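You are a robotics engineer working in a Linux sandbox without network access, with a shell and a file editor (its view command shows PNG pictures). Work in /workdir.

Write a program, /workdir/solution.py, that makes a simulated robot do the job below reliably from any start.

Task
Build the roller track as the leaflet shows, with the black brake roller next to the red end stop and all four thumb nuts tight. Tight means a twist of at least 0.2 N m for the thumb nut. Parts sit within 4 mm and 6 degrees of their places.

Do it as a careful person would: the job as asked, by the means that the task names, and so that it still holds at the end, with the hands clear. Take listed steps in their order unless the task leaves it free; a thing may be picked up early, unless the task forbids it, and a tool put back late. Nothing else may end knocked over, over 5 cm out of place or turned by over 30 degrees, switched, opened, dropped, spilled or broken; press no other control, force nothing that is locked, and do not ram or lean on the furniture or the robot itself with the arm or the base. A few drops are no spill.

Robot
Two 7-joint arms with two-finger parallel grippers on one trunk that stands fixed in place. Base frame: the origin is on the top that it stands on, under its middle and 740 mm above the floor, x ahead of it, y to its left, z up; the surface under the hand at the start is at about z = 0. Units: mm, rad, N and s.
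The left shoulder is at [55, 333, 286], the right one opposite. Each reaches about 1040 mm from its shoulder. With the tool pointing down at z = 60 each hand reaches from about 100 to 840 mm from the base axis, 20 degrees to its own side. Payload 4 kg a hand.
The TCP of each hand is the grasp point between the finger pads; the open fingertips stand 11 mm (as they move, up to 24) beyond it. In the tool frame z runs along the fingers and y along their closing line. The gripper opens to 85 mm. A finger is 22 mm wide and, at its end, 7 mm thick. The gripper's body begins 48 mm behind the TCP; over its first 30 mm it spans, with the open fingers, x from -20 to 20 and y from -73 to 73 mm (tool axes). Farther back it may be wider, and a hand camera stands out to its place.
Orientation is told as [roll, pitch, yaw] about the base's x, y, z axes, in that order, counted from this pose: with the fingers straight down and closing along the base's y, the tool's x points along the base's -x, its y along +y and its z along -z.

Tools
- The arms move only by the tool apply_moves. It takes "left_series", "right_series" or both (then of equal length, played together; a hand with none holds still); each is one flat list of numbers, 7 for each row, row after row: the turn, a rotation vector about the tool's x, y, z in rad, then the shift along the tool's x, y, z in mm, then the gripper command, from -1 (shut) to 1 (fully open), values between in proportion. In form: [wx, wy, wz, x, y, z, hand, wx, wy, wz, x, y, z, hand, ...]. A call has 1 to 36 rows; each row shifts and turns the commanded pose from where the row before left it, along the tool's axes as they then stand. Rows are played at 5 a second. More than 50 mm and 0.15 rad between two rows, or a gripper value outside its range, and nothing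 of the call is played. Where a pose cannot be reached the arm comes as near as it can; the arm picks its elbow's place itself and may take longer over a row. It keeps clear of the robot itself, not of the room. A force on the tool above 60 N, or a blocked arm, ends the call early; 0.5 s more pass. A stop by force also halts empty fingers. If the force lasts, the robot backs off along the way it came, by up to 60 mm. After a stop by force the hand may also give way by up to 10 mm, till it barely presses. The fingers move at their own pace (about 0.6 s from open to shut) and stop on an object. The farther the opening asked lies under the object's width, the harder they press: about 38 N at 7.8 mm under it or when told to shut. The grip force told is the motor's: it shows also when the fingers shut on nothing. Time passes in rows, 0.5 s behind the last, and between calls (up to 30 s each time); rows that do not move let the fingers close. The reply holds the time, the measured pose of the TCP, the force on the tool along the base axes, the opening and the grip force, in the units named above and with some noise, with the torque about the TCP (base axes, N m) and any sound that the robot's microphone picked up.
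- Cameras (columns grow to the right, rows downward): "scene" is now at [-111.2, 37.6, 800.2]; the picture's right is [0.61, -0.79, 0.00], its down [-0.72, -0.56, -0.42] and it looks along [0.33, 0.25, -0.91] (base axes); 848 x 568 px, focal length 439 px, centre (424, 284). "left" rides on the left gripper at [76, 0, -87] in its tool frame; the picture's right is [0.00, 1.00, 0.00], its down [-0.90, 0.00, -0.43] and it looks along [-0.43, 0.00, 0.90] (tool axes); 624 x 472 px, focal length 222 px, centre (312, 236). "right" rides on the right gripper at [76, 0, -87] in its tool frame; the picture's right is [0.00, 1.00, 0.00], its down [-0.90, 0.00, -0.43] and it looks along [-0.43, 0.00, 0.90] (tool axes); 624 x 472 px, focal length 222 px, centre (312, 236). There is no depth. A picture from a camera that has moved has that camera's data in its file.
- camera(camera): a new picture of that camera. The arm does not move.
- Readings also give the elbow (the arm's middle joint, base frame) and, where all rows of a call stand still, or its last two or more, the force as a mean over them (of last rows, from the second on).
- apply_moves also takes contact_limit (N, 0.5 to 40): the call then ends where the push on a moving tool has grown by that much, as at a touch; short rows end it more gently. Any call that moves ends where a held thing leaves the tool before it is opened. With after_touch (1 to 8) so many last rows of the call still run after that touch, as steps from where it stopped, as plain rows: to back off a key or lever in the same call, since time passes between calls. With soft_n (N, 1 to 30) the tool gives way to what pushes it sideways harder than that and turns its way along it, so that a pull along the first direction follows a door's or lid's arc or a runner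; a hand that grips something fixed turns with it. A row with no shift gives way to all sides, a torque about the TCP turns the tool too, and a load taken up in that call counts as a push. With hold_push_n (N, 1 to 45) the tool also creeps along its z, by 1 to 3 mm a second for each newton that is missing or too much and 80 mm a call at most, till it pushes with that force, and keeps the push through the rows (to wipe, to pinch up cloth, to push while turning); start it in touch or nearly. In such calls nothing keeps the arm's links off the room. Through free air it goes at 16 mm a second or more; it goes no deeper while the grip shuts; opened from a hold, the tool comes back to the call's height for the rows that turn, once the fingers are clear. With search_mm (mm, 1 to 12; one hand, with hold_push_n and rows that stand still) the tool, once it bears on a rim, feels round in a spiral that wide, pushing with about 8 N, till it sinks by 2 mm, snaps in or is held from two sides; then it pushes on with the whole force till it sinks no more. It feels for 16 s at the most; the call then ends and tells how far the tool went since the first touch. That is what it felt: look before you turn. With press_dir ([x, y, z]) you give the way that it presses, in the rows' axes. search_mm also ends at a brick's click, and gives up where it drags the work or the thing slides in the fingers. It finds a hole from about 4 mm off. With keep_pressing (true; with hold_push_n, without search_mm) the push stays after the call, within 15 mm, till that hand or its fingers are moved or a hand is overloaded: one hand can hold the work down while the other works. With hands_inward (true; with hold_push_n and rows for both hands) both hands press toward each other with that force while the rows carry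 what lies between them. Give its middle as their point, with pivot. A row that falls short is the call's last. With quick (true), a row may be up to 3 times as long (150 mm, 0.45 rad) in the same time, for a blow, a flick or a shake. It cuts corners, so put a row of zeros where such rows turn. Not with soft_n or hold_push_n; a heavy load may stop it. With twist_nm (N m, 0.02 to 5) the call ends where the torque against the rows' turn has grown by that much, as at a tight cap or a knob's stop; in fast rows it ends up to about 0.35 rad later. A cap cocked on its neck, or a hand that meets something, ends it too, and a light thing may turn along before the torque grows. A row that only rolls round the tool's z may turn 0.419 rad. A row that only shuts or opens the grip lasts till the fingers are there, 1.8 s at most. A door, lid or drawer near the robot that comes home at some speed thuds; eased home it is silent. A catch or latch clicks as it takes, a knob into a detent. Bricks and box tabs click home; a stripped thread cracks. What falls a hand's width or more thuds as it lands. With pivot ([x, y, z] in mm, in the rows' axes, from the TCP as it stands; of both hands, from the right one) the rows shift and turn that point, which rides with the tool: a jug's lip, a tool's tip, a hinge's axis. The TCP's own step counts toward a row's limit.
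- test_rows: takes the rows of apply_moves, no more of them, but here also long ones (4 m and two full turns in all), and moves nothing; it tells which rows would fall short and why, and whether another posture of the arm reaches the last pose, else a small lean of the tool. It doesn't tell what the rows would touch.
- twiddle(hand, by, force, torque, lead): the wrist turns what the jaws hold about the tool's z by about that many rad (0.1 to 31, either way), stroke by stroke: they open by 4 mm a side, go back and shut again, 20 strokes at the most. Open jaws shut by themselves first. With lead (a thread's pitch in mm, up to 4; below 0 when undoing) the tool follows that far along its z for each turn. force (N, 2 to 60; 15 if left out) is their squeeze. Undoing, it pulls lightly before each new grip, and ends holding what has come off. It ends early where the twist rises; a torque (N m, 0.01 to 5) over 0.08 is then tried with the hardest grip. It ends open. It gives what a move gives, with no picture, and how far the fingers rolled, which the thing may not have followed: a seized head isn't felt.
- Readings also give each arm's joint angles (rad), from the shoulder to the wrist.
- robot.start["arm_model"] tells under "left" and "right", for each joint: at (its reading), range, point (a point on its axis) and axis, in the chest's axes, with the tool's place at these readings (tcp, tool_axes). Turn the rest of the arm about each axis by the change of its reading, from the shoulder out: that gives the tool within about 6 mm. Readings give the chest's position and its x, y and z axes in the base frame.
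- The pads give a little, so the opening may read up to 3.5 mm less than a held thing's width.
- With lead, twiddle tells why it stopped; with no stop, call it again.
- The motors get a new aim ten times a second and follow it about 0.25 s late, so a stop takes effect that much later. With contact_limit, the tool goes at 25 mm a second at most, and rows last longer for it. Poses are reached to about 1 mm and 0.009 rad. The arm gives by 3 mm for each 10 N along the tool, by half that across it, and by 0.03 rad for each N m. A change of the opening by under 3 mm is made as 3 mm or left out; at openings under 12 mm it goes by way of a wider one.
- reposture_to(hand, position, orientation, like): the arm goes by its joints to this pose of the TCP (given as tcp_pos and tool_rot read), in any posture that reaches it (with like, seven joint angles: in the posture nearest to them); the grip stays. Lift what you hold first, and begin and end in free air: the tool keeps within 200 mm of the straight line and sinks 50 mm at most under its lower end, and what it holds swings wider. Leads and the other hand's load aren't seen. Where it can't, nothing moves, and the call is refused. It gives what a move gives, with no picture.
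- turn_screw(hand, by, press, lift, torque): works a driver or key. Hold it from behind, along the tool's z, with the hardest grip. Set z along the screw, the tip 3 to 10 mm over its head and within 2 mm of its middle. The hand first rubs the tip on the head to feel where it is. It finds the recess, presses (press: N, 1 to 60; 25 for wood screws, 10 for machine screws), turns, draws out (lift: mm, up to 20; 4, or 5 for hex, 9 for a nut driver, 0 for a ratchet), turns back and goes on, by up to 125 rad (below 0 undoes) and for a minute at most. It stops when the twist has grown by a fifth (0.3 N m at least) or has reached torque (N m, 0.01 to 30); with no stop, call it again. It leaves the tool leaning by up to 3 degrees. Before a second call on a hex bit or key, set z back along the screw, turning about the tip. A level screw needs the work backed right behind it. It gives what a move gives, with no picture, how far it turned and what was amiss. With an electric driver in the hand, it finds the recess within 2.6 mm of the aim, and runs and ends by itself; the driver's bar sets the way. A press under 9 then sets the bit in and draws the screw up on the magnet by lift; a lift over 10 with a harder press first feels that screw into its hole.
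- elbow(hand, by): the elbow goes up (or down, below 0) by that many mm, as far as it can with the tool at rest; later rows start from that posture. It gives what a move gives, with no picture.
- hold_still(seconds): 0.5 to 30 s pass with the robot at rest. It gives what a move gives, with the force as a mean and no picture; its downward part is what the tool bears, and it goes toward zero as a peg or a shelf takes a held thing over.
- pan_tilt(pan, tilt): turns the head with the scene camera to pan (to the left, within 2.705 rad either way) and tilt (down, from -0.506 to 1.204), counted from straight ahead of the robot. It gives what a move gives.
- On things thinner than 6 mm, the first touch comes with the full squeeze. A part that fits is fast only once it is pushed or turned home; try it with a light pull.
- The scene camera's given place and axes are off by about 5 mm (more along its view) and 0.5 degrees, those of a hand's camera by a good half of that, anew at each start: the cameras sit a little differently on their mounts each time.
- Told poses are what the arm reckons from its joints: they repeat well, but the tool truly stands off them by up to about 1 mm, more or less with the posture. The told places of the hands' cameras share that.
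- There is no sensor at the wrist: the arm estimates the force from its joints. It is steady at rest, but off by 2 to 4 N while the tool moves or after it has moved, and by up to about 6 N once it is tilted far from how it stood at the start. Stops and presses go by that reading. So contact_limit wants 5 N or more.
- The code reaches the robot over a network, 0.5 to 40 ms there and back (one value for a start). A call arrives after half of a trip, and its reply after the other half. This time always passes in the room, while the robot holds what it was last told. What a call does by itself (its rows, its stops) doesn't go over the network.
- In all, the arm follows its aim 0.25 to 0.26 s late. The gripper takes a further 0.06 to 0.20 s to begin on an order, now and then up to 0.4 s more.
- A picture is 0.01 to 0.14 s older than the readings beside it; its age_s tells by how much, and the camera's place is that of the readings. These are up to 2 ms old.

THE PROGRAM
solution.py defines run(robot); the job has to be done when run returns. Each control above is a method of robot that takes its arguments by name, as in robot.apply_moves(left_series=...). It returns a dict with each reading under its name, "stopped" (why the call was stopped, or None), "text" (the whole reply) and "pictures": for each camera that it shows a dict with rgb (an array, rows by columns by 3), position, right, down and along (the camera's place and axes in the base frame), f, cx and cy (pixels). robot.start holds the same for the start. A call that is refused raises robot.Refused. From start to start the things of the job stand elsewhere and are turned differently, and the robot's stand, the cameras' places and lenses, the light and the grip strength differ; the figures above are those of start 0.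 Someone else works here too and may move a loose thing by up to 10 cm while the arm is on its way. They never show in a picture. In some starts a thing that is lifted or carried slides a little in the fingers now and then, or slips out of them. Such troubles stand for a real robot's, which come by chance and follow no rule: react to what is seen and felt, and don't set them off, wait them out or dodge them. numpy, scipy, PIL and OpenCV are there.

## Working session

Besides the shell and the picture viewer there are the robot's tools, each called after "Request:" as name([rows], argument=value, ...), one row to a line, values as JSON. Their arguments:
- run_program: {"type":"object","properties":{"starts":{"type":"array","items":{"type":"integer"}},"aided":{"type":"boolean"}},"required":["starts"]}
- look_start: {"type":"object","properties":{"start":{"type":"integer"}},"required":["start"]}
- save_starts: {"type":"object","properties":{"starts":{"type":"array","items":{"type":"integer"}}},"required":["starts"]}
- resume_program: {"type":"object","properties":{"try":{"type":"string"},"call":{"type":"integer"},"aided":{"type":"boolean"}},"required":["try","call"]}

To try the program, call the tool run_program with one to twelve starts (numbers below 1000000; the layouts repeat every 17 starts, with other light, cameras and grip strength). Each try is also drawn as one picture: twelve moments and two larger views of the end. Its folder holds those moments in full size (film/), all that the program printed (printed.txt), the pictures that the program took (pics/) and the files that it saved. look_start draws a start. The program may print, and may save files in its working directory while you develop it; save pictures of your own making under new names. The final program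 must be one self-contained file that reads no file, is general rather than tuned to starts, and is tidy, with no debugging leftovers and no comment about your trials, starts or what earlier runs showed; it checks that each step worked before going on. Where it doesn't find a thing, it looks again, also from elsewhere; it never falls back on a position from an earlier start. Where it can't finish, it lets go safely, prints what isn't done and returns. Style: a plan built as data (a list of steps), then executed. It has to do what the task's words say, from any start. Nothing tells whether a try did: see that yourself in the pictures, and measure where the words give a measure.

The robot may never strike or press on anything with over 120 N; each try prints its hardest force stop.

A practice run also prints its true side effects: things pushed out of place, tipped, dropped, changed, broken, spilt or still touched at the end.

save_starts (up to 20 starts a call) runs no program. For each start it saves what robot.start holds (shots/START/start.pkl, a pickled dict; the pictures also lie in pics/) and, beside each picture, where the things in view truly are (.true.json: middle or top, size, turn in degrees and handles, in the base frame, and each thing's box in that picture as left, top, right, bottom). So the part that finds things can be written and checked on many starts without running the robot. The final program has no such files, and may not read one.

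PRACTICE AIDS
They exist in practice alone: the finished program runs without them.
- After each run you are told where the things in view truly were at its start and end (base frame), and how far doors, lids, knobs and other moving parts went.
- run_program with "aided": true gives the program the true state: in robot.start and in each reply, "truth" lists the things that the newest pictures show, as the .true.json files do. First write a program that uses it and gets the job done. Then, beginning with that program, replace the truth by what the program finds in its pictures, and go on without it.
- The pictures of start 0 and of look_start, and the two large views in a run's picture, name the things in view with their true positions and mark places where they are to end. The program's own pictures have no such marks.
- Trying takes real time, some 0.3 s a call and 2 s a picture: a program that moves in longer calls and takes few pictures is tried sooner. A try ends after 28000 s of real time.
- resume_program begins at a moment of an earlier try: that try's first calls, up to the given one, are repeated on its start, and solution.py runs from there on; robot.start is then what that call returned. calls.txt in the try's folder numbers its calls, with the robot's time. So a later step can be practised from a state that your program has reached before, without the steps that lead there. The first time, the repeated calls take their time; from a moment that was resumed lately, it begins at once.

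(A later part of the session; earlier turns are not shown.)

```bash
cd /workdir && cat src/60_job.py
```

```text
# ---------------------------------------------------------------- the plan

@dataclass(frozen=True, eq=False)
class Step:
    action: str          # a method of Job
    text: str
    part: Part = None
    seat: tuple = None   # x, y, z and yaw of the part in the frame's axes


ACROSS = np.pi / 2
NUT_LOOSE, NUT_TIGHT = 62.0, 56.0    # heights of a nut's middle
PLAN = [
    Step("survey", "find the frame"),
    Step("calibrate", "measure the frame"),
    *[Step("fit", f"fit track roller {k + 1}", ROLLER, (SLOTS[k], 0, 30, ACROSS)) for k in range(4)],
    Step("fit", "fit the brake roller", BRAKE, (SLOTS[4], 0, 30, ACROSS)),
    Step("fit", "fit the end stop", STOP, (SLOTS[5], 0, 40, ACROSS)),
    *[Step("fit", f"fit guide rail {k + 1}", RAIL, (0, y, 56, 0)) for k, y in enumerate((STUD_Y, -STUD_Y))],
    *[Step(action, f"{action} thumb nut {k + 1}", NUT, (*stud, NUT_LOOSE, 0))
      for k, stud in enumerate(STUDS) for action in ("fit", "tighten")],
    Step("inspect", "check the track"),
]
ATTEMPTS = 6
CLEAR = 86.0         # fingertips and loads travel at this height or above
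STAND_OFF = flat_pose(0, 0, -70)    # of a hand from a part that the other one holds
THREAD = 2 * np.pi * (NUT_LOOSE - NUT_TIGHT)    # rad from a nut's first turn to its seat
OVERRUN = 3.0        # rad that the fingers turn beyond that; they slip once the nut is tight


@dataclass
class Piece:
    """A part as a picture shows it."""
    part: Part
    pose: np.ndarray
    quality: float

    def is_at(self, other):
        return overlap(self.part, self.pose, other)


@dataclass
class Move:
    """One way to take a part from where it lies to a goal."""
    cost: float
    arm: Arm
    part: Part
    lying: np.ndarray
    goal: np.ndarray
    grip: np.ndarray      # the tool in the part's axes
    relay: bool = False   # the goal is a spot on the table, on the way to the seat
    taking: np.ndarray = None    # in the part's axes, the other hand's tool that takes it over at the goal


def above(tool, width):
    """The pose over a grip from which the hand looks and travels."""
    return raised(tool, max(35.0, CLEAR + finger_tip(width) - tool[2, 3]))


def lifted(part, placed):
    """The part at the height at which it is carried."""
    return raised(placed, max(25.0, CLEAR + part.half[2] - placed[2, 3]))


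def levelled(placed):
    return flat_pose(*placed[:3, 3], heading(placed))


def misplacement(part, placed, seat):
    """How far the part's ends are from those of its seat: along, across and in height."""
    length = 0 if part is NUT else part.half[0]
    ends = apply(inverse(seat) @ placed, [[-length, 0, 0], [length, 0, 0]])
    return np.abs(ends[ends[:, 0].argsort()] - [[-length, 0, 0], [length, 0, 0]]).max(0)


class Job:
    """What is known of the table, and the actions that the plan names."""

    def __init__(self, robot):
        self.robot = robot
        readings = dict(robot.start)
        self.arms = [Arm(robot, name, readings) for name in HANDS]
        self.arm = None
        self.room = Room([arm.shoulder for arm in self.arms])
        self.views = deque(maxlen=7)
        self.frame = None
        self.fitted = {}    # step: pose of its part
        self.turned = defaultdict(float)    # seat: rad that its nut has been turned
        self.upset = set()  # kinds of parts that have given trouble, and may have fallen over
        self.move = None    # the one under way
        self.failed = []    # moves that ended in trouble

    # ------------------------------------------------------------ getting about

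    def way(self, arm, goal):
        """Poses that rise to the travelling height and lead to a goal."""
        if arm.load is None:
            rise = CLEAR + finger_tip(arm.opening) - arm.aim[2, 3]
        else:
            part, hold = arm.load
            rise = CLEAR - apply(arm.aim @ hold, np.vstack(part.body))[:, 2].min()
        start = arm.polar_now()
        poses = between(arm.aim, raised(arm.aim, rise), 25) + [raised(arm.aim, rise)] if rise > 8 else []
        start[2] += rise * bool(poses)
        poses += route(arm, self.room, start, arm.polar(goal[None])[0]) + [goal]
        return [tool for a, b in zip([arm.aim] + poses, poses) for tool in between(a, b, 49, 0.148)]

    def travel(self, arm, goal):
        """Go to a pose. Where the robot is in its own way, step aside, unwind the arm and go on from there."""
        arm.parked = False
        stopped = arm.play(self.way(arm, goal))
        if stopped == "out of reach":
            steps = np.array([pose(shift) @ arm.aim for shift in rod(60, 0, 25, 2)])
            arm.ease(steps[np.minimum(arm.leeway(steps), self.room.clearance(steps, arm.spheres) / 20).argmax()])
            if np.abs(arm.reading("joint angles"))[[0, 2, 4]].max() > 2.3:
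                arm.unwind()
            arm.follow(self.way(arm, goal))
        elif stopped:
            raise Trouble(stopped)

    def park(self, arm):
        """Put a hand aside, high up on its own side."""
        if arm.parked:
            return
        now = arm.polar_now()
        spots = [(430, bearing, 310) for bearing in (1.0, 1.4, 1.9)] + [(350, bearing, 520) for bearing in (-0.5, -0.2)]
        places = np.array([[radius, arm.side * bearing, z, np.clip(now[3] + change, 1.2, 5.1), 0, 0]
                           for radius, bearing, z in spots for change in (-1, 0, 1)])
        tools = arm.from_polar(places)
        cost = row_count(now, places) + 30 * ramp(self.room.clearance(tools, arm.spheres), 80, 0)
        cost += 100 * (places[:, 2] > 500) + 30 * ramp(np.linalg.norm((tools - self.frame)[:, :2, 3], axis=1), 600, 300)
        for index, place in enumerate(places):
            arc = np.linspace([place[0], now[1], *place[2:]], place, 12)
            cost[index] += 1000 * (self.room.to_wall(arm.from_polar(arc)[:, :3, 3]).min() < 95)
        self.travel(arm, tools[cost.argmin()])
        arm.parked = True

    def other(self, arm):
        return self.arms[arm is self.arms[0]]

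    def use(self, arm):
        self.arm = arm
        self.park(self.other(arm))

    def distance_cost(self, arm, tools):
        return row_count(arm.polar_now(), arm.polar(tools)) / 50 + 0.5 * (arm is not self.arm)

    def viewpoint(self, arm, points, height, spins):
        """The best pose to see the points from, with its cost."""
        centre = points.mean(0)
        spots = flat_pose(*centre[:2], height)[None] + np.zeros((81, 1, 1))
        spots[:, :3, 3] += grid(*[np.linspace(-280, 280, 9)] * 2, [0])
        spots[:, :3, :3] = TOOL_DOWN
        places = np.array([[*place[:3], spin, 0, lean] for place in arm.polar(spots)
                           for spin in spins for lean in (-0.35, 0, 0.25)])
        tools = arm.from_polar(places)
        cost = effort(arm, self.room, tools, hand_spheres(85)) + 4 * (1 - arm.sees(tools, points))
        cost += np.linalg.norm(apply_each(tools, arm.mount[:3, 3]) - centre, axis=1) / 150
        return cost.min(), tools[cost.argmin()]

    # ------------------------------------------------------------ looking

    def keep(self, view):
        self.room.note(view)
        self.views.appendleft(view)
        return view

    def look_from_head(self):
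        return self.keep(View(self.robot.camera(camera="scene")["pictures"]["scene"]))

    def look(self, arm, in_depth=False):
        """A picture from a hand; in depth, with a second one from beside it."""
        view, here = arm.look(), arm.aim
        sides = np.array([raised(here, 15) @ flat_pose(0, shift, 0) for shift in (110, -110, 70, -70)])
        costs = effort(arm, self.room, sides, arm.spheres) + [0, 0, 1, 1]
        if in_depth and np.isfinite(costs.min()):
            with suppress(Trouble):
                arm.line(sides[costs.argmin()])
                view.sights.append(arm.look())
            arm.line(here)
        return self.keep(view)

    def look_at(self, centre, size=130, height=215):
        """Show a patch of the table to the hand that sees it best."""
        points = centre * [1, 1, 0] + grid(*[np.linspace(-size, size, 5)] * 2, [20])
        points = points[self.room.distance(points) > 0]
        options = []
        for arm in self.arms if len(points) else []:
            cost, tool = self.viewpoint(arm, points, height, np.linspace(0.8, 5.5, 6))
            options.append((cost + self.distance_cost(arm, tool[None])[0], arm, tool))
        cost, arm, tool = min(options, key=lambda option: option[0], default=(np.inf, None, None))
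        if np.isinf(cost):
            return None
        self.use(arm)
        arm.opening = 85
        with suppress(Trouble):
            self.travel(arm, tool)
        return self.look(arm)

    def pictures(self):
        """The latest pictures of the table, then new ones from all around."""
        yield from list(self.views)
        yield self.look_from_head()
        back = flat_pose(*self.frame[:3, 3], heading(self.room.wall))
        for x, y in ((0, -380), (0, 380), (0, 0), (-200, -300), (-200, 300), (-200, 0), (200, -380),
                     (200, 380), (0, -620), (0, 620), (170, 0)):
            view = self.look_at(apply(back, [x, y, 0]))
            if view is not None:
                yield view

    def built(self, kinds=(*ROLLERS, STOP, RAIL, NUT)):
        """(solids, pose) of the parts on the frame."""
        return [(step.part.body, placed) for step, placed in self.fitted.items() if step.part in kinds]

    def on_frame(self, placed, half_length=0):
        points = apply(inverse(self.frame) @ placed, grid(np.linspace(-1, 1, 7) * half_length, [0], [0]))
        return (np.abs(points[:, :2]) < [BAR_END + 12, BAR_Y + 22]).all(1).any()

    def find(self, part, view):
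        """The loose parts of a kind that a picture shows, the surest first."""
        kinds = [part] + [kind for kind in FALLEN if kind.upright is part and part in self.upset]
        for kind in set(kinds) - set(view.found):
            view.found[kind] = [self.measure(kind, view, guess, score)
                                for score, guess in self.search(kind, view) if score > 0.4]
        taken = view.outdated + [placed for step, placed in self.fitted.items() if step.part is part]
        found = []
        for piece in sorted(sum((view.found[kind] for kind in kinds), []), key=lambda piece: -piece.quality):
            if piece.quality > (0.45 if piece.part.upright else 0.3) and not any(map(piece.is_at, taken)):
                found.append(piece)
                taken.append(piece.pose)
        return found

    def search(self, part, view):
        """Likely places of a part on the mat, within reach of the frame."""
        eye = view.camera[:3, 3]
        window = TABLE if view.tool is None else Window(*eye[:2], *[np.clip(2 * eye[2], 380, 600)] * 2)
        allowed = TABLE.values(cv2.blur(self.room.bare, (41, 41)), window.points) > 0.15
        allowed &= (self.room.distance(window.points) > 0) & window.inside(self.frame, 750, 420)
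        if NUT in (part, part.upright):
            places = search_nuts(view) if part is NUT else search_fallen_nuts(view, part.levels[0])
            on_studs = silhouette(view, self.built([NUT]))
            places = [(score, place) for score, place in places if not view.values(on_studs, place[None, :3, 3])[0]]
        else:
            places = search_part(view, part, window, allowed)
        return [(score, place) for score, place in places
                if window.values(allowed, place[:3, 3]) and np.linalg.norm(place[:2, 3] - eye[:2]) < 2 * eye[2]]

    def measure(self, part, view, guess, score):
        """Fit a part to a likely place, in each way in which it may lie there."""
        ways = [(part.levels[0], 0.0)]
        if view.tool is not None and self.on_frame(guess, part.half[0]):
            ways += [(level, 0.0) for level in part.levels[1:]]
            if len(view.sights) > 1 and part.half[0] > 20:
                ways += product((part.half[2] + 22, part.levels[1] + 10), np.array([-1, 1]) * 18 / part.half[0])
        yaws = [0.0] if part.symmetry > 1 else np.arange(0, 2 * np.pi, np.pi / 4 if part.tipped else np.pi)
        pieces = []
        for (level, tilt), yaw in product(ways, yaws):
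            start = flat_pose(*view.on_level(view.project(guess[:3, 3]), level), heading(guess) + yaw) @ pitched(tilt)
            depth, rock = 5 if part in ROLLERS else 0.5, 0.001
            if level != part.levels[0]:
                depth, rock = (5, 0.08) if len(view.sights) > 1 else (2, 0.005)
            swing = 0.4 if part.tipped else 0.06
            placed, share = fit(view, part.model, start, [10, 6, depth, 0.001, rock, swing], (10, 6, 3, 2))
            if RAIL in (part, part.upright) and share > 0.3:
                placed, share = fit(view, part.model, slid(view, part, placed, 75), [4, 2, depth, 0.001, rock, 0.01])
            share *= ramp(filling(view, part, placed), 0.55, 0.8) * (0.6 + 0.4 * score)
            pieces.append(Piece(part, placed, share * (0.92 if part.upright else 1)))
        return max(pieces, key=lambda piece: piece.quality)

    def frame_in(self, view, hidden):
        """The frame's pose as this picture shows it."""
        placed, share = fit(view, frame_model, self.frame, [1.2, 1.2, 0.6, 0.001, 0.001, 0.003], (5, 3, 2), hidden)
        return levelled(placed) if share > 0.3 and apart(placed, self.frame) < 4 else self.frame

    def seat_in(self, view, step, hidden):
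        """A step's seat as this picture shows it."""
        if step.part is not NUT:
            return self.frame_in(view, hidden + self.built()) @ flat_pose(*step.seat)
        guess = self.frame @ flat_pose(*step.seat[:2], 0)
        stud, share = fit(view, stud_model, guess, [1.2, 1.2, 0.2, 0, 0, 0], (4, 3, 2), hidden)
        return raised(stud if share > 0.4 and apart(stud, guess) < 3.5 else guess, step.seat[2])

    def seated(self, step, view):
        """The part's pose, if the picture shows it in its seat."""
        part = step.part
        hidden = self.built({RAIL: (*ROLLERS, STOP, NUT), NUT: ()}.get(part, (RAIL,)))
        if part is NUT:
            seat = raised(self.frame @ flat_pose(*step.seat), -min(self.turned[step.seat], THREAD) / (2 * np.pi))
        else:
            seat = self.seat_in(view, step, [])
        rock = 0.04 if len(view.sights) > 1 else 0.004
        placed, share = fit(view, part.model, seat, [1, 0.7, 2, 0.001, rock, 0.003], (4, 3, 2), hidden)
        rock = rock if part in (RAIL, NUT) else 0.04
        elsewhere, other = fit(view, part.model, seat, [3, 2, 3, 0.001, rock, 0.02], hidden=hidden)
        if other > share + 0.05:
            placed, share = elsewhere, other
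        limits = {NUT: [4, 4, 9], RAIL: [4.5, 4, 5]}.get(part, [4.5, 4, 6])
        shown = share > 0.4 and filling(view, part, placed, hidden) > 0.7
        return placed if shown and (misplacement(part, placed, seat) < limits).all() else None

    # ------------------------------------------------------------ choosing a grip

    def crowding(self, part, lying, tools):
< truncated lines 304-431 >
...   def sidestep(self, part, lying):
        """How far the fingers keep off a roller's middle, to pass a close neighbour."""
        if part not in ROLLERS:
            return 0.0
        others = [apply(inverse(lying), piece.pose[:3, 3]) for kind in ROLLERS for piece in self.find(kind, self.views[0])]
        return -1.6 * np.sign(sum(np.sign(y) for x, y, _ in others if abs(x) < 60 and 20 < abs(y) < 41))

    def pick(self, move):
        """Grip a part, and see where along it the fingers have closed."""
        arm, part = move.arm, move.part
        grip = move.lying @ flat_pose(0, self.sidestep(part, move.lying), 0) @ move.grip
        arm.settle(raised(grip, part.half[2] - part.tip_level + 12), 0.9 if part in ROLLERS else 1.8)
        arm.reach_down(grip[2, 3])
        arm.grip(0)
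        if not arm.holds(part):
            raise Trouble(f"the fingers did not get the {part.name}")
        hold = inverse(move.grip) @ flat_pose(*apply(inverse(arm.tool @ inverse(move.grip)), move.lying[:3, 3]) * [1, 0, 1])
        arm.load = part, hold
        self.measure_load(arm, arm.look(), [1.5, 0.4, 0.3, 0.002, 0.004, 0.003])

    @staticmethod
    def measure_load(arm, view, spread=(1.0, 0.4, 1.5, 0.003, 0.02, 0.003)):
        """Update how the part sits in the fingers. A large slide or turn needs clear evidence."""
        part, hold = arm.load
        expected = view.tool @ hold
        best, share = fit(view, part.model, expected, spread, (5, 3, 2, 2))
        guesses = [] if NUT in (part, part.upright) else [slid(view, part, expected, 45)]
        if share < 0.5:
            guesses += [expected @ nudge([slide, 0, drop, 0, tilt, 0])
                        for slide, drop, tilt in product((0, -8, 8), (0, -6), (0, -0.15, 0.15))]
        for guess in guesses:
            placed, other = fit(view, part.model, guess, [4, 0.4, 3, 0.003, 0.05, 0.003], (10, 6, 3, 2))
            if other > share + 0.12 or np.linalg.norm((guess - expected)[:3, 3]) > 8 and other > share + 0.02:
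                best, share = placed, other
        if share < 0.3:
            raise Trouble(f"the {part.name} is not in the fingers as it should be")
        arm.load = part, inverse(view.tool) @ best

    def insert(self, step, move):
        """Carry the part over its seat, measure both in one picture, and set it in."""
        arm, part = move.arm, step.part
        turned = inverse(self.frame @ flat_pose(*step.seat)) @ move.goal
        outward = self.frame[:3, 1] * np.sign(step.seat[1]) * (part is RAIL)
        hover = pose(-24 * outward) @ lifted(part, move.goal) @ flat_pose(22 * (part is NUT), 0, 0)
        lead = (STUD_TOP if part in (RAIL, NUT) else BAR_TOP) + part.half[2] + 7 - step.seat[2]
        ends = np.outer((-1, 1), [{RAIL: STUD_X, NUT: 0}.get(part, BAR_Y), 0, 0]) - UP * part.half[2]
        for _ in range(3):
            if self.on_frame(arm.tool) and arm.is_caught():
                return
            self.travel(arm, hover @ inverse(arm.load[1]))
            view = arm.look()
            self.measure_load(arm, view)
            hold = arm.load[1]
            seat = self.seat_in(view, step, [(part.body, view.tool @ hold)]) @ turned @ inverse(hold)
            if np.isinf(effort(arm, self.room, seat[None], hand_spheres(part.opening))[0]):
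                break
            arm.settle(raised(seat, lead), 0.6, apply(hold, ends))
            arm.sink(seat[2, 3])
            if part is RAIL and arm.tool[2, 3] < seat[2, 3] + 8:
                arm.jiggle()
            if not arm.holds(part):
                break
            if arm.tool[2, 3] < seat[2, 3] + (3.5 if part in (RAIL, NUT) else 7) and apart(arm.tool, seat) < 4:
                return
        if not (arm.holds(part) and self.on_frame(arm.tool) and arm.is_caught()):
            raise Trouble(f"the {part.name} did not go into its seat")

    def hand_over(self, move):
        """Pass a fallen part to the other hand, which gets it upright, and lay it down again."""
        giver, taker, part = move.arm, self.other(move.arm), move.part
        self.travel(giver, move.goal @ inverse(giver.load[1]))
        self.measure_load(giver, giver.look())
        grip = giver.tool @ giver.load[1] @ move.taking
        taker.opening = part.upright.opening + 12
        self.travel(taker, grip @ STAND_OFF)
        if not taker.ease(grip):
            taker.grip(0)
        leaving = giver if taker.holds(part.upright) else taker
        taker.load = part.upright, inverse(move.taking) @ ON_SIDE
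        leaving.load = None
        leaving.grip(part.opening if leaving is giver else part.upright.opening + 12)
        self.arm = self.other(leaving)
        leaving.line(leaving.aim @ STAND_OFF)
        self.recover()

    def set_down(self, arm, spot):
        """Lay the part on the table."""
        self.travel(arm, lifted(arm.load[0], spot) @ inverse(arm.load[1]))
        with suppress(Trouble):
            self.measure_load(arm, arm.look())
        arm.ease(raised(spot, -2) @ inverse(arm.load[1]))

    def release(self, arm, opening, in_depth=False):
        """Let go, rise and look at the place."""
        arm.load = None
        arm.grip(opening)
        arm.line(above(arm.aim, opening), 20)
        return self.look(arm, in_depth)

    def recover(self):
        """After trouble: empty the hand with care, and see how things stand."""
        arm = self.arm
        if arm is None or arm.parked:
            return
        with suppress(Trouble):
            self.use(arm)
        if arm.load is not None and arm.holds(arm.load[0]):
            part, hold = arm.load
            placed = arm.aim @ hold
            spots = list(islice(self.free_spots(part, placed[:3, 3], heading(placed) + np.array([0, -0.8, 0.8, 1.6])), 400))
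            costs = [effort(arm, self.room, [spot, lifted(part, spot)] @ inverse(hold), arm.spheres).max()
                     + row_count(arm.polar_now(), arm.polar([spot] @ inverse(hold))[0]) / 30 for spot in spots]
            for index in np.argsort(costs)[:np.isfinite(costs).sum()][:15:5]:
                with suppress(Trouble, self.robot.Refused):
                    self.set_down(arm, spots[index])
                    break
            if arm.holds(part):
                arm.ease(raised(arm.aim, part.half[2] - (arm.aim @ hold)[2, 3] - 2))
        self.release(arm, max(arm.width + 7, 34))

    # ------------------------------------------------------------ the plan's actions

    def survey(self, _):
        """Find the frame, the wall and the leaflets."""
        if self.views:
            pan, tilt = self.robot.start["head pan, tilt"]
            self.robot.pan_tilt(pan=pan + 0.35 * (-1) ** len(self.views), tilt=min(tilt, 1.1))
            self.look_from_head()
        else:
            for view in [arm.first_view for arm in self.arms] + [View(self.robot.start["pictures"]["scene"])]:
                self.keep(view)
        score, frame = search_frame(self.views)
        if score < 0.4:
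            raise Trouble("the frame is not in view")
        self.room.find_wall(frame)
        self.frame = flat_pose(*frame[:3, 3], heading(self.room.wall) - ACROSS)
        leaflets = search_leaflets(self.views, TABLE, self.frame, heading(self.room.wall), 5)
        self.room.leaflets = [place for score, place in leaflets
                              if score > 0.5 and 60 < apply(inverse(self.frame), place[:3, 3])[1] < 330]

    def calibrate(self, _):
        """Let each hand see the frame from several sides; that measures the frame and the hand's camera."""
        tops = apply(self.frame, np.vstack(FRAME_TOPS))
        views = {}
        for arm in reversed(self.arms):
            self.use(arm)
            arm.opening, arm.mount, views[arm] = 85, MOUNT, []
            for spin in sorted((0.9, 2.4, 3.9, 5.4), reverse=bool(arm.polar_now()[3] > np.pi)):
                cost, tool = self.viewpoint(arm, tops, 150, (spin - 0.3, spin, spin + 0.3))
                if cost < 7:
                    self.travel(arm, tool)
                    views[arm].append(arm.look())
        frame, doubt = self.frame, 20.0
        for arm in sorted(self.arms, key=lambda arm: np.linalg.norm(arm.shoulder - frame[:3, 3])):
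            shifts = (0, -9, 9, -18, 18) if doubt > 1 else (0,)    # one edge of a slot can pass for the other
            error, measured, share = max((calibrate(views[arm], frame @ flat_pose(shift, 0, 0), doubt) for shift in shifts),
                                         key=lambda result: result[2])
            if share < 0.45:
                raise Trouble("the frame was not seen well")
            arm.mount = MOUNT @ error
            for view in views[arm]:
                view.camera = view.tool @ arm.mount
                del view.free
            frame, doubt = levelled(measured), 0.7
        views = sum(views.values(), [])
        self.frame = frame if stop_end_votes(views, frame) > 0 else frame @ flat_pose(0, 0, 0, np.pi)
        for index, leaflet in enumerate(self.room.leaflets):
            window = Window(*leaflet[:2, 3], 300, 300, 2.5)
            score, place = search_leaflets(views, window, frame, heading(leaflet), 1)[0]
            if score > 0.6 and apart(place, leaflet) < 40:
                self.room.leaflets[index] = place
        for view in views:
            self.room.note(view)
        self.views.appendleft(views[-1])

    def fit(self, step):
        """Take a part to its seat, by way of a spot on the table if no hand reaches both."""
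        part, goal = step.part, self.frame @ flat_pose(*step.seat)
        for _ in range(6):
            move = self.approach(part, goal)
            placed = self.seated(step, self.views[0]) if overlap(part, move.lying, goal) else None
            if placed is None:
                self.pick(move)
                if move.taking is not None:
                    self.hand_over(move)
                    continue
                if move.relay:
                    self.set_down(move.arm, move.goal)
                    self.release(move.arm, move.part.opening)
                    continue
                self.insert(step, move)
                placed = self.seated(step, self.release(move.arm, part.opening, part is RAIL))
            if placed is not None:
                self.fitted[step] = placed
                return
            break
        raise Trouble(f"the {part.name} is not in its seat")

    def wrenches(self, stud):
        """For each hand and lean, the ranges of yaws in which it can turn a nut."""
        for arm, lean in product(self.arms, (0, -0.3, 0.3, -0.42, 0.42)):
            grip = NUT.grip(0, lean)
            room_for_elbow = self.room.to_wall(np.array([arm.shoulder, (arm.shoulder + stud) / 2])).min()
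            half = np.clip((room_for_elbow - 140) / 130, 1.2, 2.4)
            yaws = np.arctan2(*(stud - arm.shoulder)[1::-1]) + np.pi + np.arange(-half, half + 0.01, 0.1)
            tools = np.array([flat_pose(*stud, yaw) @ grip for yaw in yaws])
            free = (arm.leeway(tools) > 0.05) & (self.room.clearance(tools, hand_spheres(NUT.opening)) > 12)
            for usable, pairs in groupby(zip(yaws, free), key=lambda pair: pair[1]):
                low, *_, high = [yaw for yaw, _ in pairs] * 2
                if usable and high - low > 0.55:
                    yield Wrench(arm, stud, lean, low, high)

    def tighten(self, step):
        """Run a nut down and on past its seat, until the pads slip and the wrist feels it resist."""
        wrench = max(self.wrenches(apply(self.frame, [*step.seat[:2], NUT_TIGHT + 0.5])), default=None,
                     key=lambda way: way.span * (0.3 if way.lean else 1) * (1.5 if way.arm is self.arm else 1))
        if wrench is None:
            raise Trouble("no hand can turn this nut")
        arm = wrench.arm
        self.use(arm)
        arm.opening = NUT.opening
        over = above(wrench.tool(wrench.yaw), NUT.opening)
        if apart(arm.aim, over) > 8 or angle_between(arm.aim, over) > 0.1:
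            self.travel(arm, over)
            self.look(arm)
        nut = self.seated(step, self.views[0])
        if nut is None:
            fitting = next(other for other in PLAN if other.seat == step.seat)
            self.fitted.pop(fitting, None)
            self.turned[step.seat] = 0.0
            self.fit(fitting)
            raise Trouble("the nut had left its stud")
        wrench.put_on(nut)
        for _ in range(4):    # the thread may take only after some turns
            goal = max(THREAD + OVERRUN, self.turned[step.seat] + 2 * np.pi)
            while self.turned[step.seat] < goal:
                self.turned[step.seat] += wrench.turn(goal + 0.3 - self.turned[step.seat])
            tight = wrench.meets_resistance()
            if tight:
                break
        wrench.turn(1.5)    # a stop by twist eases back a little, so a plain stroke comes last
        if self.seated(step, self.release(arm, NUT.opening)) is None or not tight:
            raise Trouble("the nut is not tight")

    def inspect(self, _):
        """See that all parts are still in their seats."""
        unseen = list(self.fitted)
        for target in (None, *unseen):
            if target is None:
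                view = self.look_at(self.frame[:3, 3], 120, 190)
            elif target in unseen:
                view = self.look_at(self.fitted[target][:3, 3], 40, 150)
            else:
                continue
            unseen = [step for step in unseen if view is None or self.seated(step, view) is None]
        if unseen:
            raise Trouble("not confirmed: " + ", ".join(step.text for step in unseen))

    def leave(self):
        for arm in sorted(self.arms, key=lambda arm: arm is not self.arm):
            with suppress(Trouble):
                self.park(arm)

    def carry_out(self, step):
        """Try a step several times. Returns whether it is done."""
        for _ in range(1 if step.action == "inspect" else ATTEMPTS):
            self.move = None
            try:
                getattr(self, step.action)(step)
                return True
            except (Trouble, self.robot.Refused) as trouble:
                print(f"{step.text}: {trouble}")
                self.upset.add(step.part)
                self.failed += [self.move] if self.move else []
            with suppress(Trouble, self.robot.Refused):
                self.recover()
        return False


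def overlap(part, a, b):
    """Whether two poses of a part can only be the same piece."""
    along, across = np.abs(apply(inverse(b), a[:3, 3])[:2])
    return along < 1.2 * part.half[0] and across < part.half[1] + 6


def apply_each(poses, point):
    return ride(poses, np.array([point]))[:, 0]


def run(robot):
    job = Job(robot)
    left_to_do = list(PLAN)
    while left_to_do and job.carry_out(left_to_do[0]):
        left_to_do.pop(0)
    if job.frame is not None:
        job.leave()
    print("Not done: " + "; ".join(step.text for step in left_to_do) if left_to_do else "The track is built.")
```

```bash
cd /workdir && sed -n 300,435p src/60_job.py
```

```text
    # ------------------------------------------------------------ choosing a grip

    def crowding(self, part, lying, tools):
        """Cost of fingers that would come down on something beside the part."""
        half, tip = part.opening / 2, finger_tip(part.opening)
        pads = ride(tools, grid((-10, 0, 10), (-half - 7, -half - 3, half + 3, half + 7), [tip]))
        beside = (np.abs(apply(inverse(lying), pads))[..., :2] > np.add(part.half[:2], 6)).any(-1)
        x, y, z = np.abs(apply(inverse(self.frame), pads)).T
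        on_bar = (x < BAR_END + 4) & (np.abs(y - BAR_Y) < 14) & (z < BAR_TOP)
        links = grid((-12, 0, 12), (-half - 28, -half - 14, half + 14, half + 28), [tip - 46])
        x, y, z = np.abs(ride(inverse(self.frame) @ tools, links)).T
        on_stud = (np.hypot(x - STUD_X, y - STUD_Y) < 12) & (z < STUD_TOP + 5)
        return (beside & ~self.room.is_bare(pads)).mean(1) + 1.5 * on_bar.any(0) + on_stud.any(0)

    def moves(self, part, lying, goal, turns=None):
        """All ways to take a part to a goal or to one of its turns, the best first."""
        turns = part.turns if turns is None else turns
        moves = []
        for arm, (grip, awkward) in product(self.arms, part.grips):
            empty, loaded = hand_spheres(part.opening), loaded_spheres(part, inverse(grip))
            picks, puts = lying @ part.turns @ grip, goal @ turns @ grip
            costs = []
            for tools, placed, spheres in ((picks, lying, empty), (puts, goal, loaded)):
                high = raised(tools, lifted(part, placed)[2, 3] - placed[2, 3])
                costs.append(np.maximum(effort(arm, self.room, tools, empty), effort(arm, self.room, high, spheres)))
            costs[0] += self.distance_cost(arm, picks) + self.crowding(part, lying, picks)
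            for failed in self.failed:
                change = np.abs(inverse(failed.lying @ failed.grip) @ picks - np.eye(4))
                costs[0] += 0.7 * (failed.arm is arm) * (change[:, :3] < [0.15, 0.15, 0.15, 12]).all((1, 2))
            carry = row_count(arm.polar(picks)[:, None], arm.polar(puts)) / 40
            total = costs[0][:, None] + costs[1] + carry + awkward
            i, j = np.unravel_index(total.argmin(), total.shape)
            if np.isfinite(total[i, j]):
                moves.append(Move(total[i, j], arm, part, lying @ part.turns[i], goal @ turns[j], grip))
        return sorted(moves, key=lambda move: move.cost)

    def free_spots(self, part, near, yaws):
        """Places on the bare mat where a part can be laid down, the nearest first."""
        length, width, height = part.half
        footprint = grid(np.arange(-length - 30, length + 31, 6), np.arange(-width - 28, width + 29, 6), [0])
        centres = TABLE.points[::8, ::8].reshape(-1, 3)
        centres = centres[np.linalg.norm(centres - near * [1, 1, 0], axis=1).argsort()]
        for centre, yaw in product(centres[self.room.is_bare(centres)], yaws):
            spot = flat_pose(*centre[:2], height, yaw)
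            points = apply(spot, footprint)
            beside_frame = (np.abs(apply(inverse(self.frame), points))[:, :2] > [BAR_END + 5, BAR_Y + 20]).any(1)
            if beside_frame.all() and self.room.is_bare(points).all() and self.room.distance(points).min() > 30:
                yield spot

    def relays(self, part, lying, goal):
        """Ways to a spot on the table from which the part can go on to the goal."""
        yaws = [0.0] if part is NUT else [heading(lying), heading(goal), heading(goal) + ACROSS]
        middle = np.mean([arm.shoulder for arm in self.arms], 0) + [300, 0, 0]
        moves = []
        for spot in islice(self.free_spots(part, middle, yaws), 0, 90, 3):
            there, onward = self.moves(part, lying, spot), self.moves(part, spot, goal)
            if there and onward:
                moves.append(replace(there[0], cost=there[0].cost + onward[0].cost + 1, relay=True))
        return sorted(moves, key=lambda move: move.cost)

    def exchanges(self, part, lying, _):
        """Ways to take a fallen part to where the other hand can take it by its top."""
        moves = []
        for x, z, yaw, swing in product((270, 330, 390), (140, 200, 280), (0, np.pi), (0, -0.4, 0.4)):
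            meeting = flat_pose(x, 0, z, yaw + swing) @ nudge([0, 0, 0, -np.pi / 4, 0, 0])
            for move in self.moves(part, lying, meeting):
                far_end = flat_pose(0, 0, 0, np.pi * (move.grip[0, 3] < 0))
                taking = ON_SIDE @ far_end @ part.upright.grip(part.offsets[0], 0)
                cost = sum(effort(arm, self.room, meeting @ grip @ [np.eye(4), STAND_OFF], hand_spheres(part.opening))
                           for arm, grip in ((move.arm, move.grip), (self.other(move.arm), taking))).max()
                if move.arm.side * np.cos(yaw) > 0 and np.isfinite(cost):
                    moves.append(replace(move, cost=move.cost + 5 * cost, taking=taking))
        return moves

    def rightings(self, part, lying, _):
        """Ways to set a fallen nut down again, turned toward upright."""
        moves = []
        for spot in islice(self.free_spots(part, lying[:3, 3], [0.0]), 0, 40, 8):
            for yaw in np.arange(0, 2 * np.pi, np.pi / 3):
                goal = flat_pose(*spot[:2, 3], 12, yaw) @ pitched(-min(part.tipped, 1.25))
                for move in self.moves(part, lying, goal, turns=part.turns[:1]):
                    overhang = self.room.overhang(move.lying @ move.grip) + self.room.overhang(goal @ move.grip)
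                    moves.append(replace(move, cost=move.cost + 3 * overhang, relay=True))
        return moves

    def choose(self, pieces, goal):
        """The best move that the robot can make with any of the pieces. What lies on the frame comes first."""
        for usual in (self.moves, self.relays):
            moves = []
            for piece in pieces:
                part = piece.part
                ways = self.rightings if part.tipped else self.exchanges if part.upright else usual
                bonus = 3 * piece.quality + 5 * self.on_frame(piece.pose, part.half[0])
                moves += [replace(move, cost=move.cost - bonus) for move in ways(part, piece.pose, goal)]
            for move in sorted(moves, key=lambda move: move.cost)[:12]:
                self.use(move.arm)
                pick, put = (lifted(move.part, placed) @ move.grip for placed in (move.lying, move.goal))
                if move.arm.can_pass([pick, move.lying @ move.grip, pick, put, move.goal @ move.grip]) and (
                        move.taking is None or self.other(move.arm).can_pass([move.goal @ move.taking], later=True)):
                    self.move = move
                    return move
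        return None

    # ------------------------------------------------------------ handling parts

    def approach(self, part, goal):
        """Bring a hand over a part, and measure the part from there."""
        pictures, fresh = self.pictures(), None
        for _ in range(30):
            view = fresh or next(pictures, None)
            if view is None:
                break
            pieces = self.find(part, view)
            if view is fresh:
                pieces = [piece for piece in pieces if piece.is_at(move.lying)] or pieces
            move = self.choose(pieces, goal)
            if move is None:
                fresh = None
                continue
            arm, kind = move.arm, move.part
            over = above(move.lying @ move.grip, kind.opening)
            for older in self.views:
                older.outdated.append(move.lying)
            if view is fresh and apart(arm.aim, over) < 25 and angle_between(arm.aim, over) < 0.3:
                return move
            arm.opening = kind.opening
            self.travel(arm, over)
            fresh = self.look(arm, part in self.upset or self.on_frame(move.lying, kind.half[0]))
        raise Trouble(f"no {part.name} found within reach")

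    def sidestep(self, part, lying):
        """How far the fingers keep off a roller's middle, to pass a close neighbour."""
        if part not in ROLLERS:
            return 0.0
        others = [apply(inverse(lying), piece.pose[:3, 3]) for kind in ROLLERS for piece in self.find(kind, self.views[0])]
```

```bash
cd /workdir && cat src/10_base.py src/15_shapes.py src/20_view.py
```

```text
"""Build the roller track: rollers, brake roller, end stop, guide rails and thumb nuts.

The frame is found in the pictures and serves to calibrate each hand's camera. Each part is then
measured where it lies, again in the fingers, and once more in its place. Units: mm, rad, N.
"""
from collections import defaultdict, deque
from contextlib import suppress
from dataclasses import dataclass, replace
from functools import cached_property
from itertools import groupby, islice, product

import cv2
import numpy as np
from scipy.sparse.csgraph import dijkstra
from scipy.spatial.transform import Rotation

HANDS = ("left", "right")
UP = np.array([0.0, 0.0, 1.0])
TOOL_DOWN = np.diag([-1.0, 1.0, -1.0])


class Trouble(Exception):
    """A step did not work out."""


# ---------------------------------------------------------------- poses

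def turn(vector):
    return cv2.Rodrigues(np.asarray(vector, float))[0]


def turn_vector(matrix):
    return Rotation.from_matrix(matrix).as_rotvec()


def wrap(angle):
    return (angle + np.pi) % (2 * np.pi) - np.pi


def pose(position, rotation=np.eye(3)):
    matrix = np.eye(4)
    matrix[:3, :3], matrix[:3, 3] = rotation, position
    return matrix


def flat_pose(x, y, z, yaw=0.0):
    return pose([x, y, z], turn(UP * yaw))


def pitched(angle):
    return pose([0, 0, 0], turn([0, angle, 0]))


def tool_pose(x, y, z, yaw, lean=0.0):
    """Fingers down. The camera's side is opposite to yaw; lean swings it over the fingers."""
    return pose([x, y, z], turn(UP * yaw) @ turn([0, lean, 0]) @ TOOL_DOWN)


def inverse(matrix):
    return pose(-matrix[:3, :3].T @ matrix[:3, 3], matrix[:3, :3].T)


def apply(matrix, points):
    return np.asarray(points, float) @ matrix[:3, :3].T + matrix[:3, 3]


def nudge(step):
    """The pose of a shift and a turn, given as six numbers."""
    return pose(step[:3], turn(step[3:6]))


def raised(matrix, by):
    return pose(UP * by) @ matrix


def heading(matrix):
    """Direction of the pose's x axis in plan."""
    return np.arctan2(matrix[1, 0], matrix[0, 0])


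def tool_yaw(matrix):
    return np.arctan2(-matrix[..., 0, 1], matrix[..., 1, 1])


def apart(a, b):
    """Distance of two poses in plan."""
    return np.hypot(*(a[:2, 3] - b[:2, 3]))


def angle_between(a, b):
    return np.linalg.norm(turn_vector(a[:3, :3].T @ b[:3, :3]))


def ride(poses, points):
    """The points as each of several poses carries them."""
    return points @ np.swapaxes(poses[:, :3, :3], 1, 2) + poses[:, None, :3, 3]


# ---------------------------------------------------------------- the kit (mm)

def box(x0, x1, y0, y1, z0, z1):
    return np.array([[x, y, z] for x in (x0, x1) for y in (y0, y1) for z in (z0, z1)], float)


def rod(radius, start, end, axis):
    """Corners of a cylinder along the x (0) or z (2) axis."""
    angles = np.linspace(0, 2 * np.pi, 32, endpoint=False)
    rim = radius * np.stack([np.cos(angles), np.sin(angles)], 1)
    return np.vstack([np.insert(rim, axis, at, 1) for at in (start, end)])


def grid(xs, ys, zs):
    return np.array([[x, y, z] for x in xs for y in ys for z in zs], float)


# The frame's x runs toward the end stop; its origin is on the table.
BAR_Y, BAR_TOP, BAR_END = 69.0, 40.0, 169.5
SLOTS = (-125.0, -75.0, -25.0, 25.0, 75.0, 115.0)
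STUD_X, STUD_Y, STUD_TOP = 152.0, 68.0, 62.0
STUDS = [(x, y) for x in (-STUD_X, STUD_X) for y in (-STUD_Y, STUD_Y)]
TEETH = list(zip([-BAR_END] + [x + 5.2 for x in SLOTS], [x - 5.2 for x in SLOTS] + [BAR_END]))
FRAME_TOPS = [box(x0, x1, y - 10, y + 10, BAR_TOP, BAR_TOP)[::2]
              for x0, x1 in TEETH for y in (-BAR_Y, BAR_Y)]


def frame_model(_):
    return [("metal", FRAME_TOPS, [])]


def stud_model(_):
    shank = np.vstack([rod(2.8, 50, STUD_TOP - 3, 2), rod(1.4, STUD_TOP, STUD_TOP, 2)])
    return [("neutral", [shank], [rod(4, 48, 48, 2)])]


@dataclass(frozen=True, eq=False)
class Part:
    """A kind of part in one way of lying. Its origin is its middle, its x runs along it and its z is up."""
    name: str
    colour: str
    solids: list         # what shows of it in that colour
    half: tuple          # half length, width and height of its body
    levels: tuple        # heights of its middle where it may lie: first on the table, then on the frame
    held_width: float
    opening: float       # of the fingers on their way to it
    tip_level: float     # of the fingertips when they hold it
    offsets: tuple = (0,)    # of the grip along it, toward the hand's camera; the first is the best
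    leans: tuple = (0.0, -0.2, 0.2, -0.4, 0.4)
    symmetry: int = 2        # equal positions in a full turn
    upright: "Part" = None   # if it has fallen over: the kind that it is
    tipped: float = 0.0      # rad by which a nut has fallen over, about its y

    def model(self, eye):
        """(colour, solids, solids that hide them) for a camera at eye, in the part's axes."""
        if self is NUT:
            return [(self.colour, self.solids, [rod(13.4, -8, -4, 2)]), ("brass", [rod(5.55, 8, 8, 2)], [])]
        if self.tipped and apply(pitched(-self.tipped), eye)[2] > 0.4 * np.linalg.norm(eye):
            return [(self.colour, self.solids, []), ("brass", [apply(pitched(self.tipped), rod(5.55, 5, 5, 2))], [])]
        if self in ROLLERS and abs(eye[0]) > self.half[0] + 2:
            face = [rod(14, *[np.copysign(self.half[0], eye[0])] * 2, 0)]
            return [(self.colour, self.solids, face), ("not_" + self.colour, face, [])]
        return [(self.colour, self.solids, [])]

    @cached_property
    def body(self):
        _, width, height = self.half
        return self.solids + [rod(width, -height, height, 2)] * (self is NUT)

    @cached_property
    def spheres(self):
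        """Rows of x, y, z and radius that cover it."""
        length = 0 if NUT in (self, self.upright) else max(self.half[0] - 8, 62)
        return np.array([[x, 0, 0, max(self.half[1:])] for x in np.linspace(-length, length, int(length / 12) + 2)])

    @cached_property
    def turns(self):
        return np.array([flat_pose(0, 0, 0, 2 * np.pi * k / self.symmetry) for k in range(self.symmetry)])

    def grip(self, offset, lean):
        """The tool's pose in the part's axes."""
        return (tool_pose(-offset, 0, self.tip_level + 6 + 9 * abs(np.sin(lean)), 0, lean)
                @ flat_pose(0, 0, 6 - finger_tip(self.held_width)))

    @cached_property
    def grips(self):
        """All grips that differ, each with its cost."""
        return [(flat_pose(0, 0, 0, yaw) @ self.grip(offset, lean), 0.5 * rank + 2.5 * abs(lean))
                for rank, offset in enumerate(self.offsets) for lean in self.leans
                for yaw in ((0, np.pi) if self.symmetry == 1 else (0,))]


def on_its_side(part, offset):
    """A long part that has fallen over; the fingers take it by its top and its foot."""
    length, width, height = part.half
    return Part(part.name, part.colour, [apply(ON_SIDE, solid) for solid in part.solids], (length, height, width),
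                (width, BAR_TOP + width), 2 * height - 0.5, 2 * height + 14, 2 - width, (offset,),
                symmetry=1, upright=part)


def tipped_nut(angle, level):
    """A nut that has fallen over; its origin is the middle of its knurled wheel, at that level."""
    solids = [apply(pitched(angle), solid) for solid in (rod(13.3, -5, 5, 2), rod(7.5, -11, -5, 2))]
    return replace(NUT, colour="dark", solids=solids, half=(13, 13, level), levels=(level, 40 + level), opening=40,
                   tip_level=max(1.5 - level, -9), leans=(-0.3, -0.45, 0.7), upright=NUT, tipped=angle)


ON_SIDE = nudge([0, 0, 0, np.pi / 2, 0, 0])
ROLLER = Part("track roller", "blue", [rod(13.9, -53.6, 53.6, 0)], (53.6, 14, 14), (20, 32, 48), 28, 33.5, -8)
BRAKE = replace(ROLLER, name="brake roller", colour="black")
ROLLERS = (ROLLER, BRAKE)
STOP = Part("end stop", "red", [box(-55.3, 55.3, -8, 8, -26, 24.7), box(-72, 72, -4, 4, -14, -1.3)],
            (55, 8, 26), (26, 40, 56), 16, 28, 3)
RAIL = Part("guide rail", "yellow",
            [box(-165.3, 165.3, -10.5, 10.5, -16, -8.2), box(-107.6, 107.6, -5.5, 5.5, -9, 15.5)],
            (165, 10, 16), (16, 56, 72), 12, 24, -4, offsets=(55, 78, 30))
NUT = Part("thumb nut", "nut", [rod(13.4, 8, 8, 2)], (13, 13, 8), (8, 48, 62), 26, 36, -4, symmetry=16)
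UPSIDE_DOWN = tipped_nut(np.pi, 5)
FALLEN = [on_its_side(STOP, 30), on_its_side(RAIL, 55), UPSIDE_DOWN, replace(tipped_nut(np.pi / 2, 13.3), symmetry=1)]

# The hand camera in the tool's axes, as it is meant to be mounted.
MOUNT = pose([76.2, 0, -86.5], turn([0, -0.4448, 0]) @ turn([0, 0, np.pi / 2]))
UPPER_ARM, FOREARM, WRIST = 420.8, 314.3, 309.5    # from the shoulder to the elbow, to the wrist, to the TCP


def finger_tip(width):
    """How far the fingertips stand beyond the TCP."""
    return np.sqrt(57.5 ** 2 - (width / 2 - 5.7) ** 2) - 33


def gripper_solids(width):
    half, tip = width / 2, finger_tip(width)
    solids = [box(-38, 38, -22, 22, -80, -66), box(-30, 30, -38, 38, -80, -64)]
    for side in (-1, 1):
        def link(x, y0, y1, z0, z1):
            return box(-x, x, side * y0, side * y1, z0, z1)
        solids += [link(11.5, half - 0.5, half + 8, tip - 38, tip + 0.5),
                   np.vstack([link(14, half, half + 12, tip - 34, tip - 30),
                              link(14, half, half + 32, tip - 57, tip - 46)]),
                   np.vstack([link(20, half, half + 14, tip - 46, tip - 39), link(20, 6, 22, -78, -76)]),
                   np.vstack([link(14, half + 10, half + 32, tip - 57, tip - 46), link(14, 25, 69, -88, -66)])]
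    return solids


def hand_spheres(width):
    """Rows of x, y, z and radius that cover the gripper, its camera and the wrist."""
    half, tip = width / 2, finger_tip(width)
    rows = [[0, 0, -z, 47] for z in range(100, 320, 40)] + [[80, 0, -97, 28], [48, 0, -112, 30]]
    for side in (-1, 1):
        rows += [[0, side * (half + 4), tip - 9, 12], [0, side * (half + 4), tip - 28, 12],
                 [0, side * (half + 15), tip - 51, 19], [0, side * 46, -76, 23], [45, side * 18, -165, 34]]
    return np.array(rows, float)


# ---------------------------------------------------------------- pictures

HUES = {"blue": (-1, 0, 1), "not_blue": (1, 0, -1), "yellow": (1, 0, -1), "red": (1, -1, 0)}


def ramp(value, low, high):
    return np.clip((value - low) / (high - low), 0, 1)


class View:
    """A picture with its camera's pose and with colour maps that take the green mat as reference."""

    def __init__(self, picture, tcp=None, width=None, mount=MOUNT):
        """A hand's picture comes with the TCP's position, the opening and the camera's true mount."""
        axes = Rotation.from_matrix(np.stack([picture[name] for name in ("right", "down", "along")], 1))
        self.camera, self.tool, self.width = pose(picture["position"], axes.as_matrix()), None, width
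        if tcp is not None:
            self.tool = pose(tcp, axes.as_matrix() @ MOUNT[:3, :3].T)
            self.camera = self.tool @ mount
        self.focal = picture["f"]
        self.centre = np.array([picture["cx"], picture["cy"]]) - 0.5
        self.rgb = np.asarray(picture["rgb"], np.float32)
        self.shape = self.rgb.shape[:2]
        self.sights = [self]  # with any picture from beside it that adds depth
        self.found = {}       # part: where it lies in this picture
        self.outdated = []    # places that a later picture has shown

    def project(self, points, camera=None):
        local = apply(inverse(self.camera if camera is None else camera), points)
        return self.centre + self.focal * local[..., :2] / np.maximum(local[..., 2:], 1e-3)

    def on_level(self, pixels, z):
        plane = (np.asarray(pixels, float) - self.centre) / self.focal
        ray = np.concatenate([plane, np.ones_like(plane[..., :1])], -1) @ self.camera[:3, :3].T
        return self.camera[:3, 3] + ray * (z - self.camera[2, 3]) / np.minimum(ray[..., 2:], -1e-3)

    @staticmethod
    def sample(image, pixels):
        """Bilinear values at an array (rows, columns, 2) of pixels; zero outside the picture."""
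        pixels = np.clip(pixels, -9, 9999).astype(np.float32)
        return cv2.remap(image, pixels[..., 0], pixels[..., 1], cv2.INTER_LINEAR)

    def values(self, image, points):
        return self.sample(image, self.project(points)[None])[0]

    @cached_property
    def smooth(self):
        return cv2.GaussianBlur(self.rgb, (0, 0), 0.7)

    @cached_property
    def tones(self):
        """Logarithmic redness, blueness and brightness; all three are zero on the mat."""
        log = np.log(self.smooth + 4)
        tones = np.stack([log[..., 0] - log[..., 1], log[..., 2] - log[..., 1], log[..., 1]], -1)
        few = tones[::3, ::3].reshape(-1, 3)
        mat = np.array([-0.29, -0.12, 4.7])
        for spread in ([0.13, 0.13, 1.0], [0.06, 0.06, 0.8], [0.05, 0.05, 0.7]):
            near = (np.abs(few - mat) < spread).all(1)
            if near.sum() > 200:
                mat = np.median(few[near], 0)
        return np.moveaxis(tones - mat.astype(np.float32), -1, 0)

    @cached_property
    def free(self):
        """One where the gripper does not hide the scene."""
        free = np.ones(self.shape, np.float32)
        if self.tool is not None:
            for solid in gripper_solids(self.width):
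                hull = cv2.convexHull(self.project(apply(self.tool, solid)).astype(np.float32))
                cv2.fillConvexPoly(free, np.round(hull).astype(np.int32), 0)
        return free

    @cached_property
    def mat(self):
        red, blue, light = self.tones
        return ramp(np.hypot(red, blue), 0.19, 0.11) * ramp(light, -1.6, -1.2)

    @cached_property
    def neutral(self):
        red, blue, _ = self.tones
        return ramp(np.hypot(red - 0.24, blue - 0.16), 0.21, 0.12)

    @cached_property
    def metal(self):
        return self.neutral * ramp(self.tones[2], -0.7, -0.4)

    @cached_property
    def black(self):
        return self.neutral * ramp(self.tones[2], -0.15, -0.5)

    @cached_property
    def yellow(self):
        red, blue, _ = self.tones
        return ramp(blue, -0.2, -0.5) * ramp(red, 0.85, 0.65) * ramp(red, 0.1, 0.25)

    @cached_property
    def red(self):
        return ramp(self.tones[0], 0.6, 0.9)

    @cached_property
    def blue(self):
        return ramp(self.tones[1], 0.33, 0.5) * ramp(self.tones[0], 0.3, 0.15)

    @cached_property
    def nut(self):
        return self.neutral * ramp(self.tones[2], 0.5, 0.1)

    @cached_property
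    def dark(self):
        """All of a nut: its shaded faces take on the mat's hue."""
        return np.maximum(self.nut, ramp(self.tones[2], -0.85, -1.15))

    @cached_property
    def brass(self):
        red, blue, light = self.tones
        return ramp(blue - 0.3 * ramp(light, 0.3, 0.7), 0.02, -0.2) * ramp(red, 0.15, 0.3)

    def colour(self, name):
        return 1 - getattr(self, name[4:]) if name.startswith("not_") else getattr(self, name)

    @staticmethod
    def contrast(name, inside, outside):
        """Strength of an edge of that colour. Strong colours go by hue alone, which shadows don't mislead."""
        if name not in HUES:
            return np.linalg.norm(inside - outside, axis=-1)
        return np.maximum((inside - outside) @ HUES[name], 0)
```

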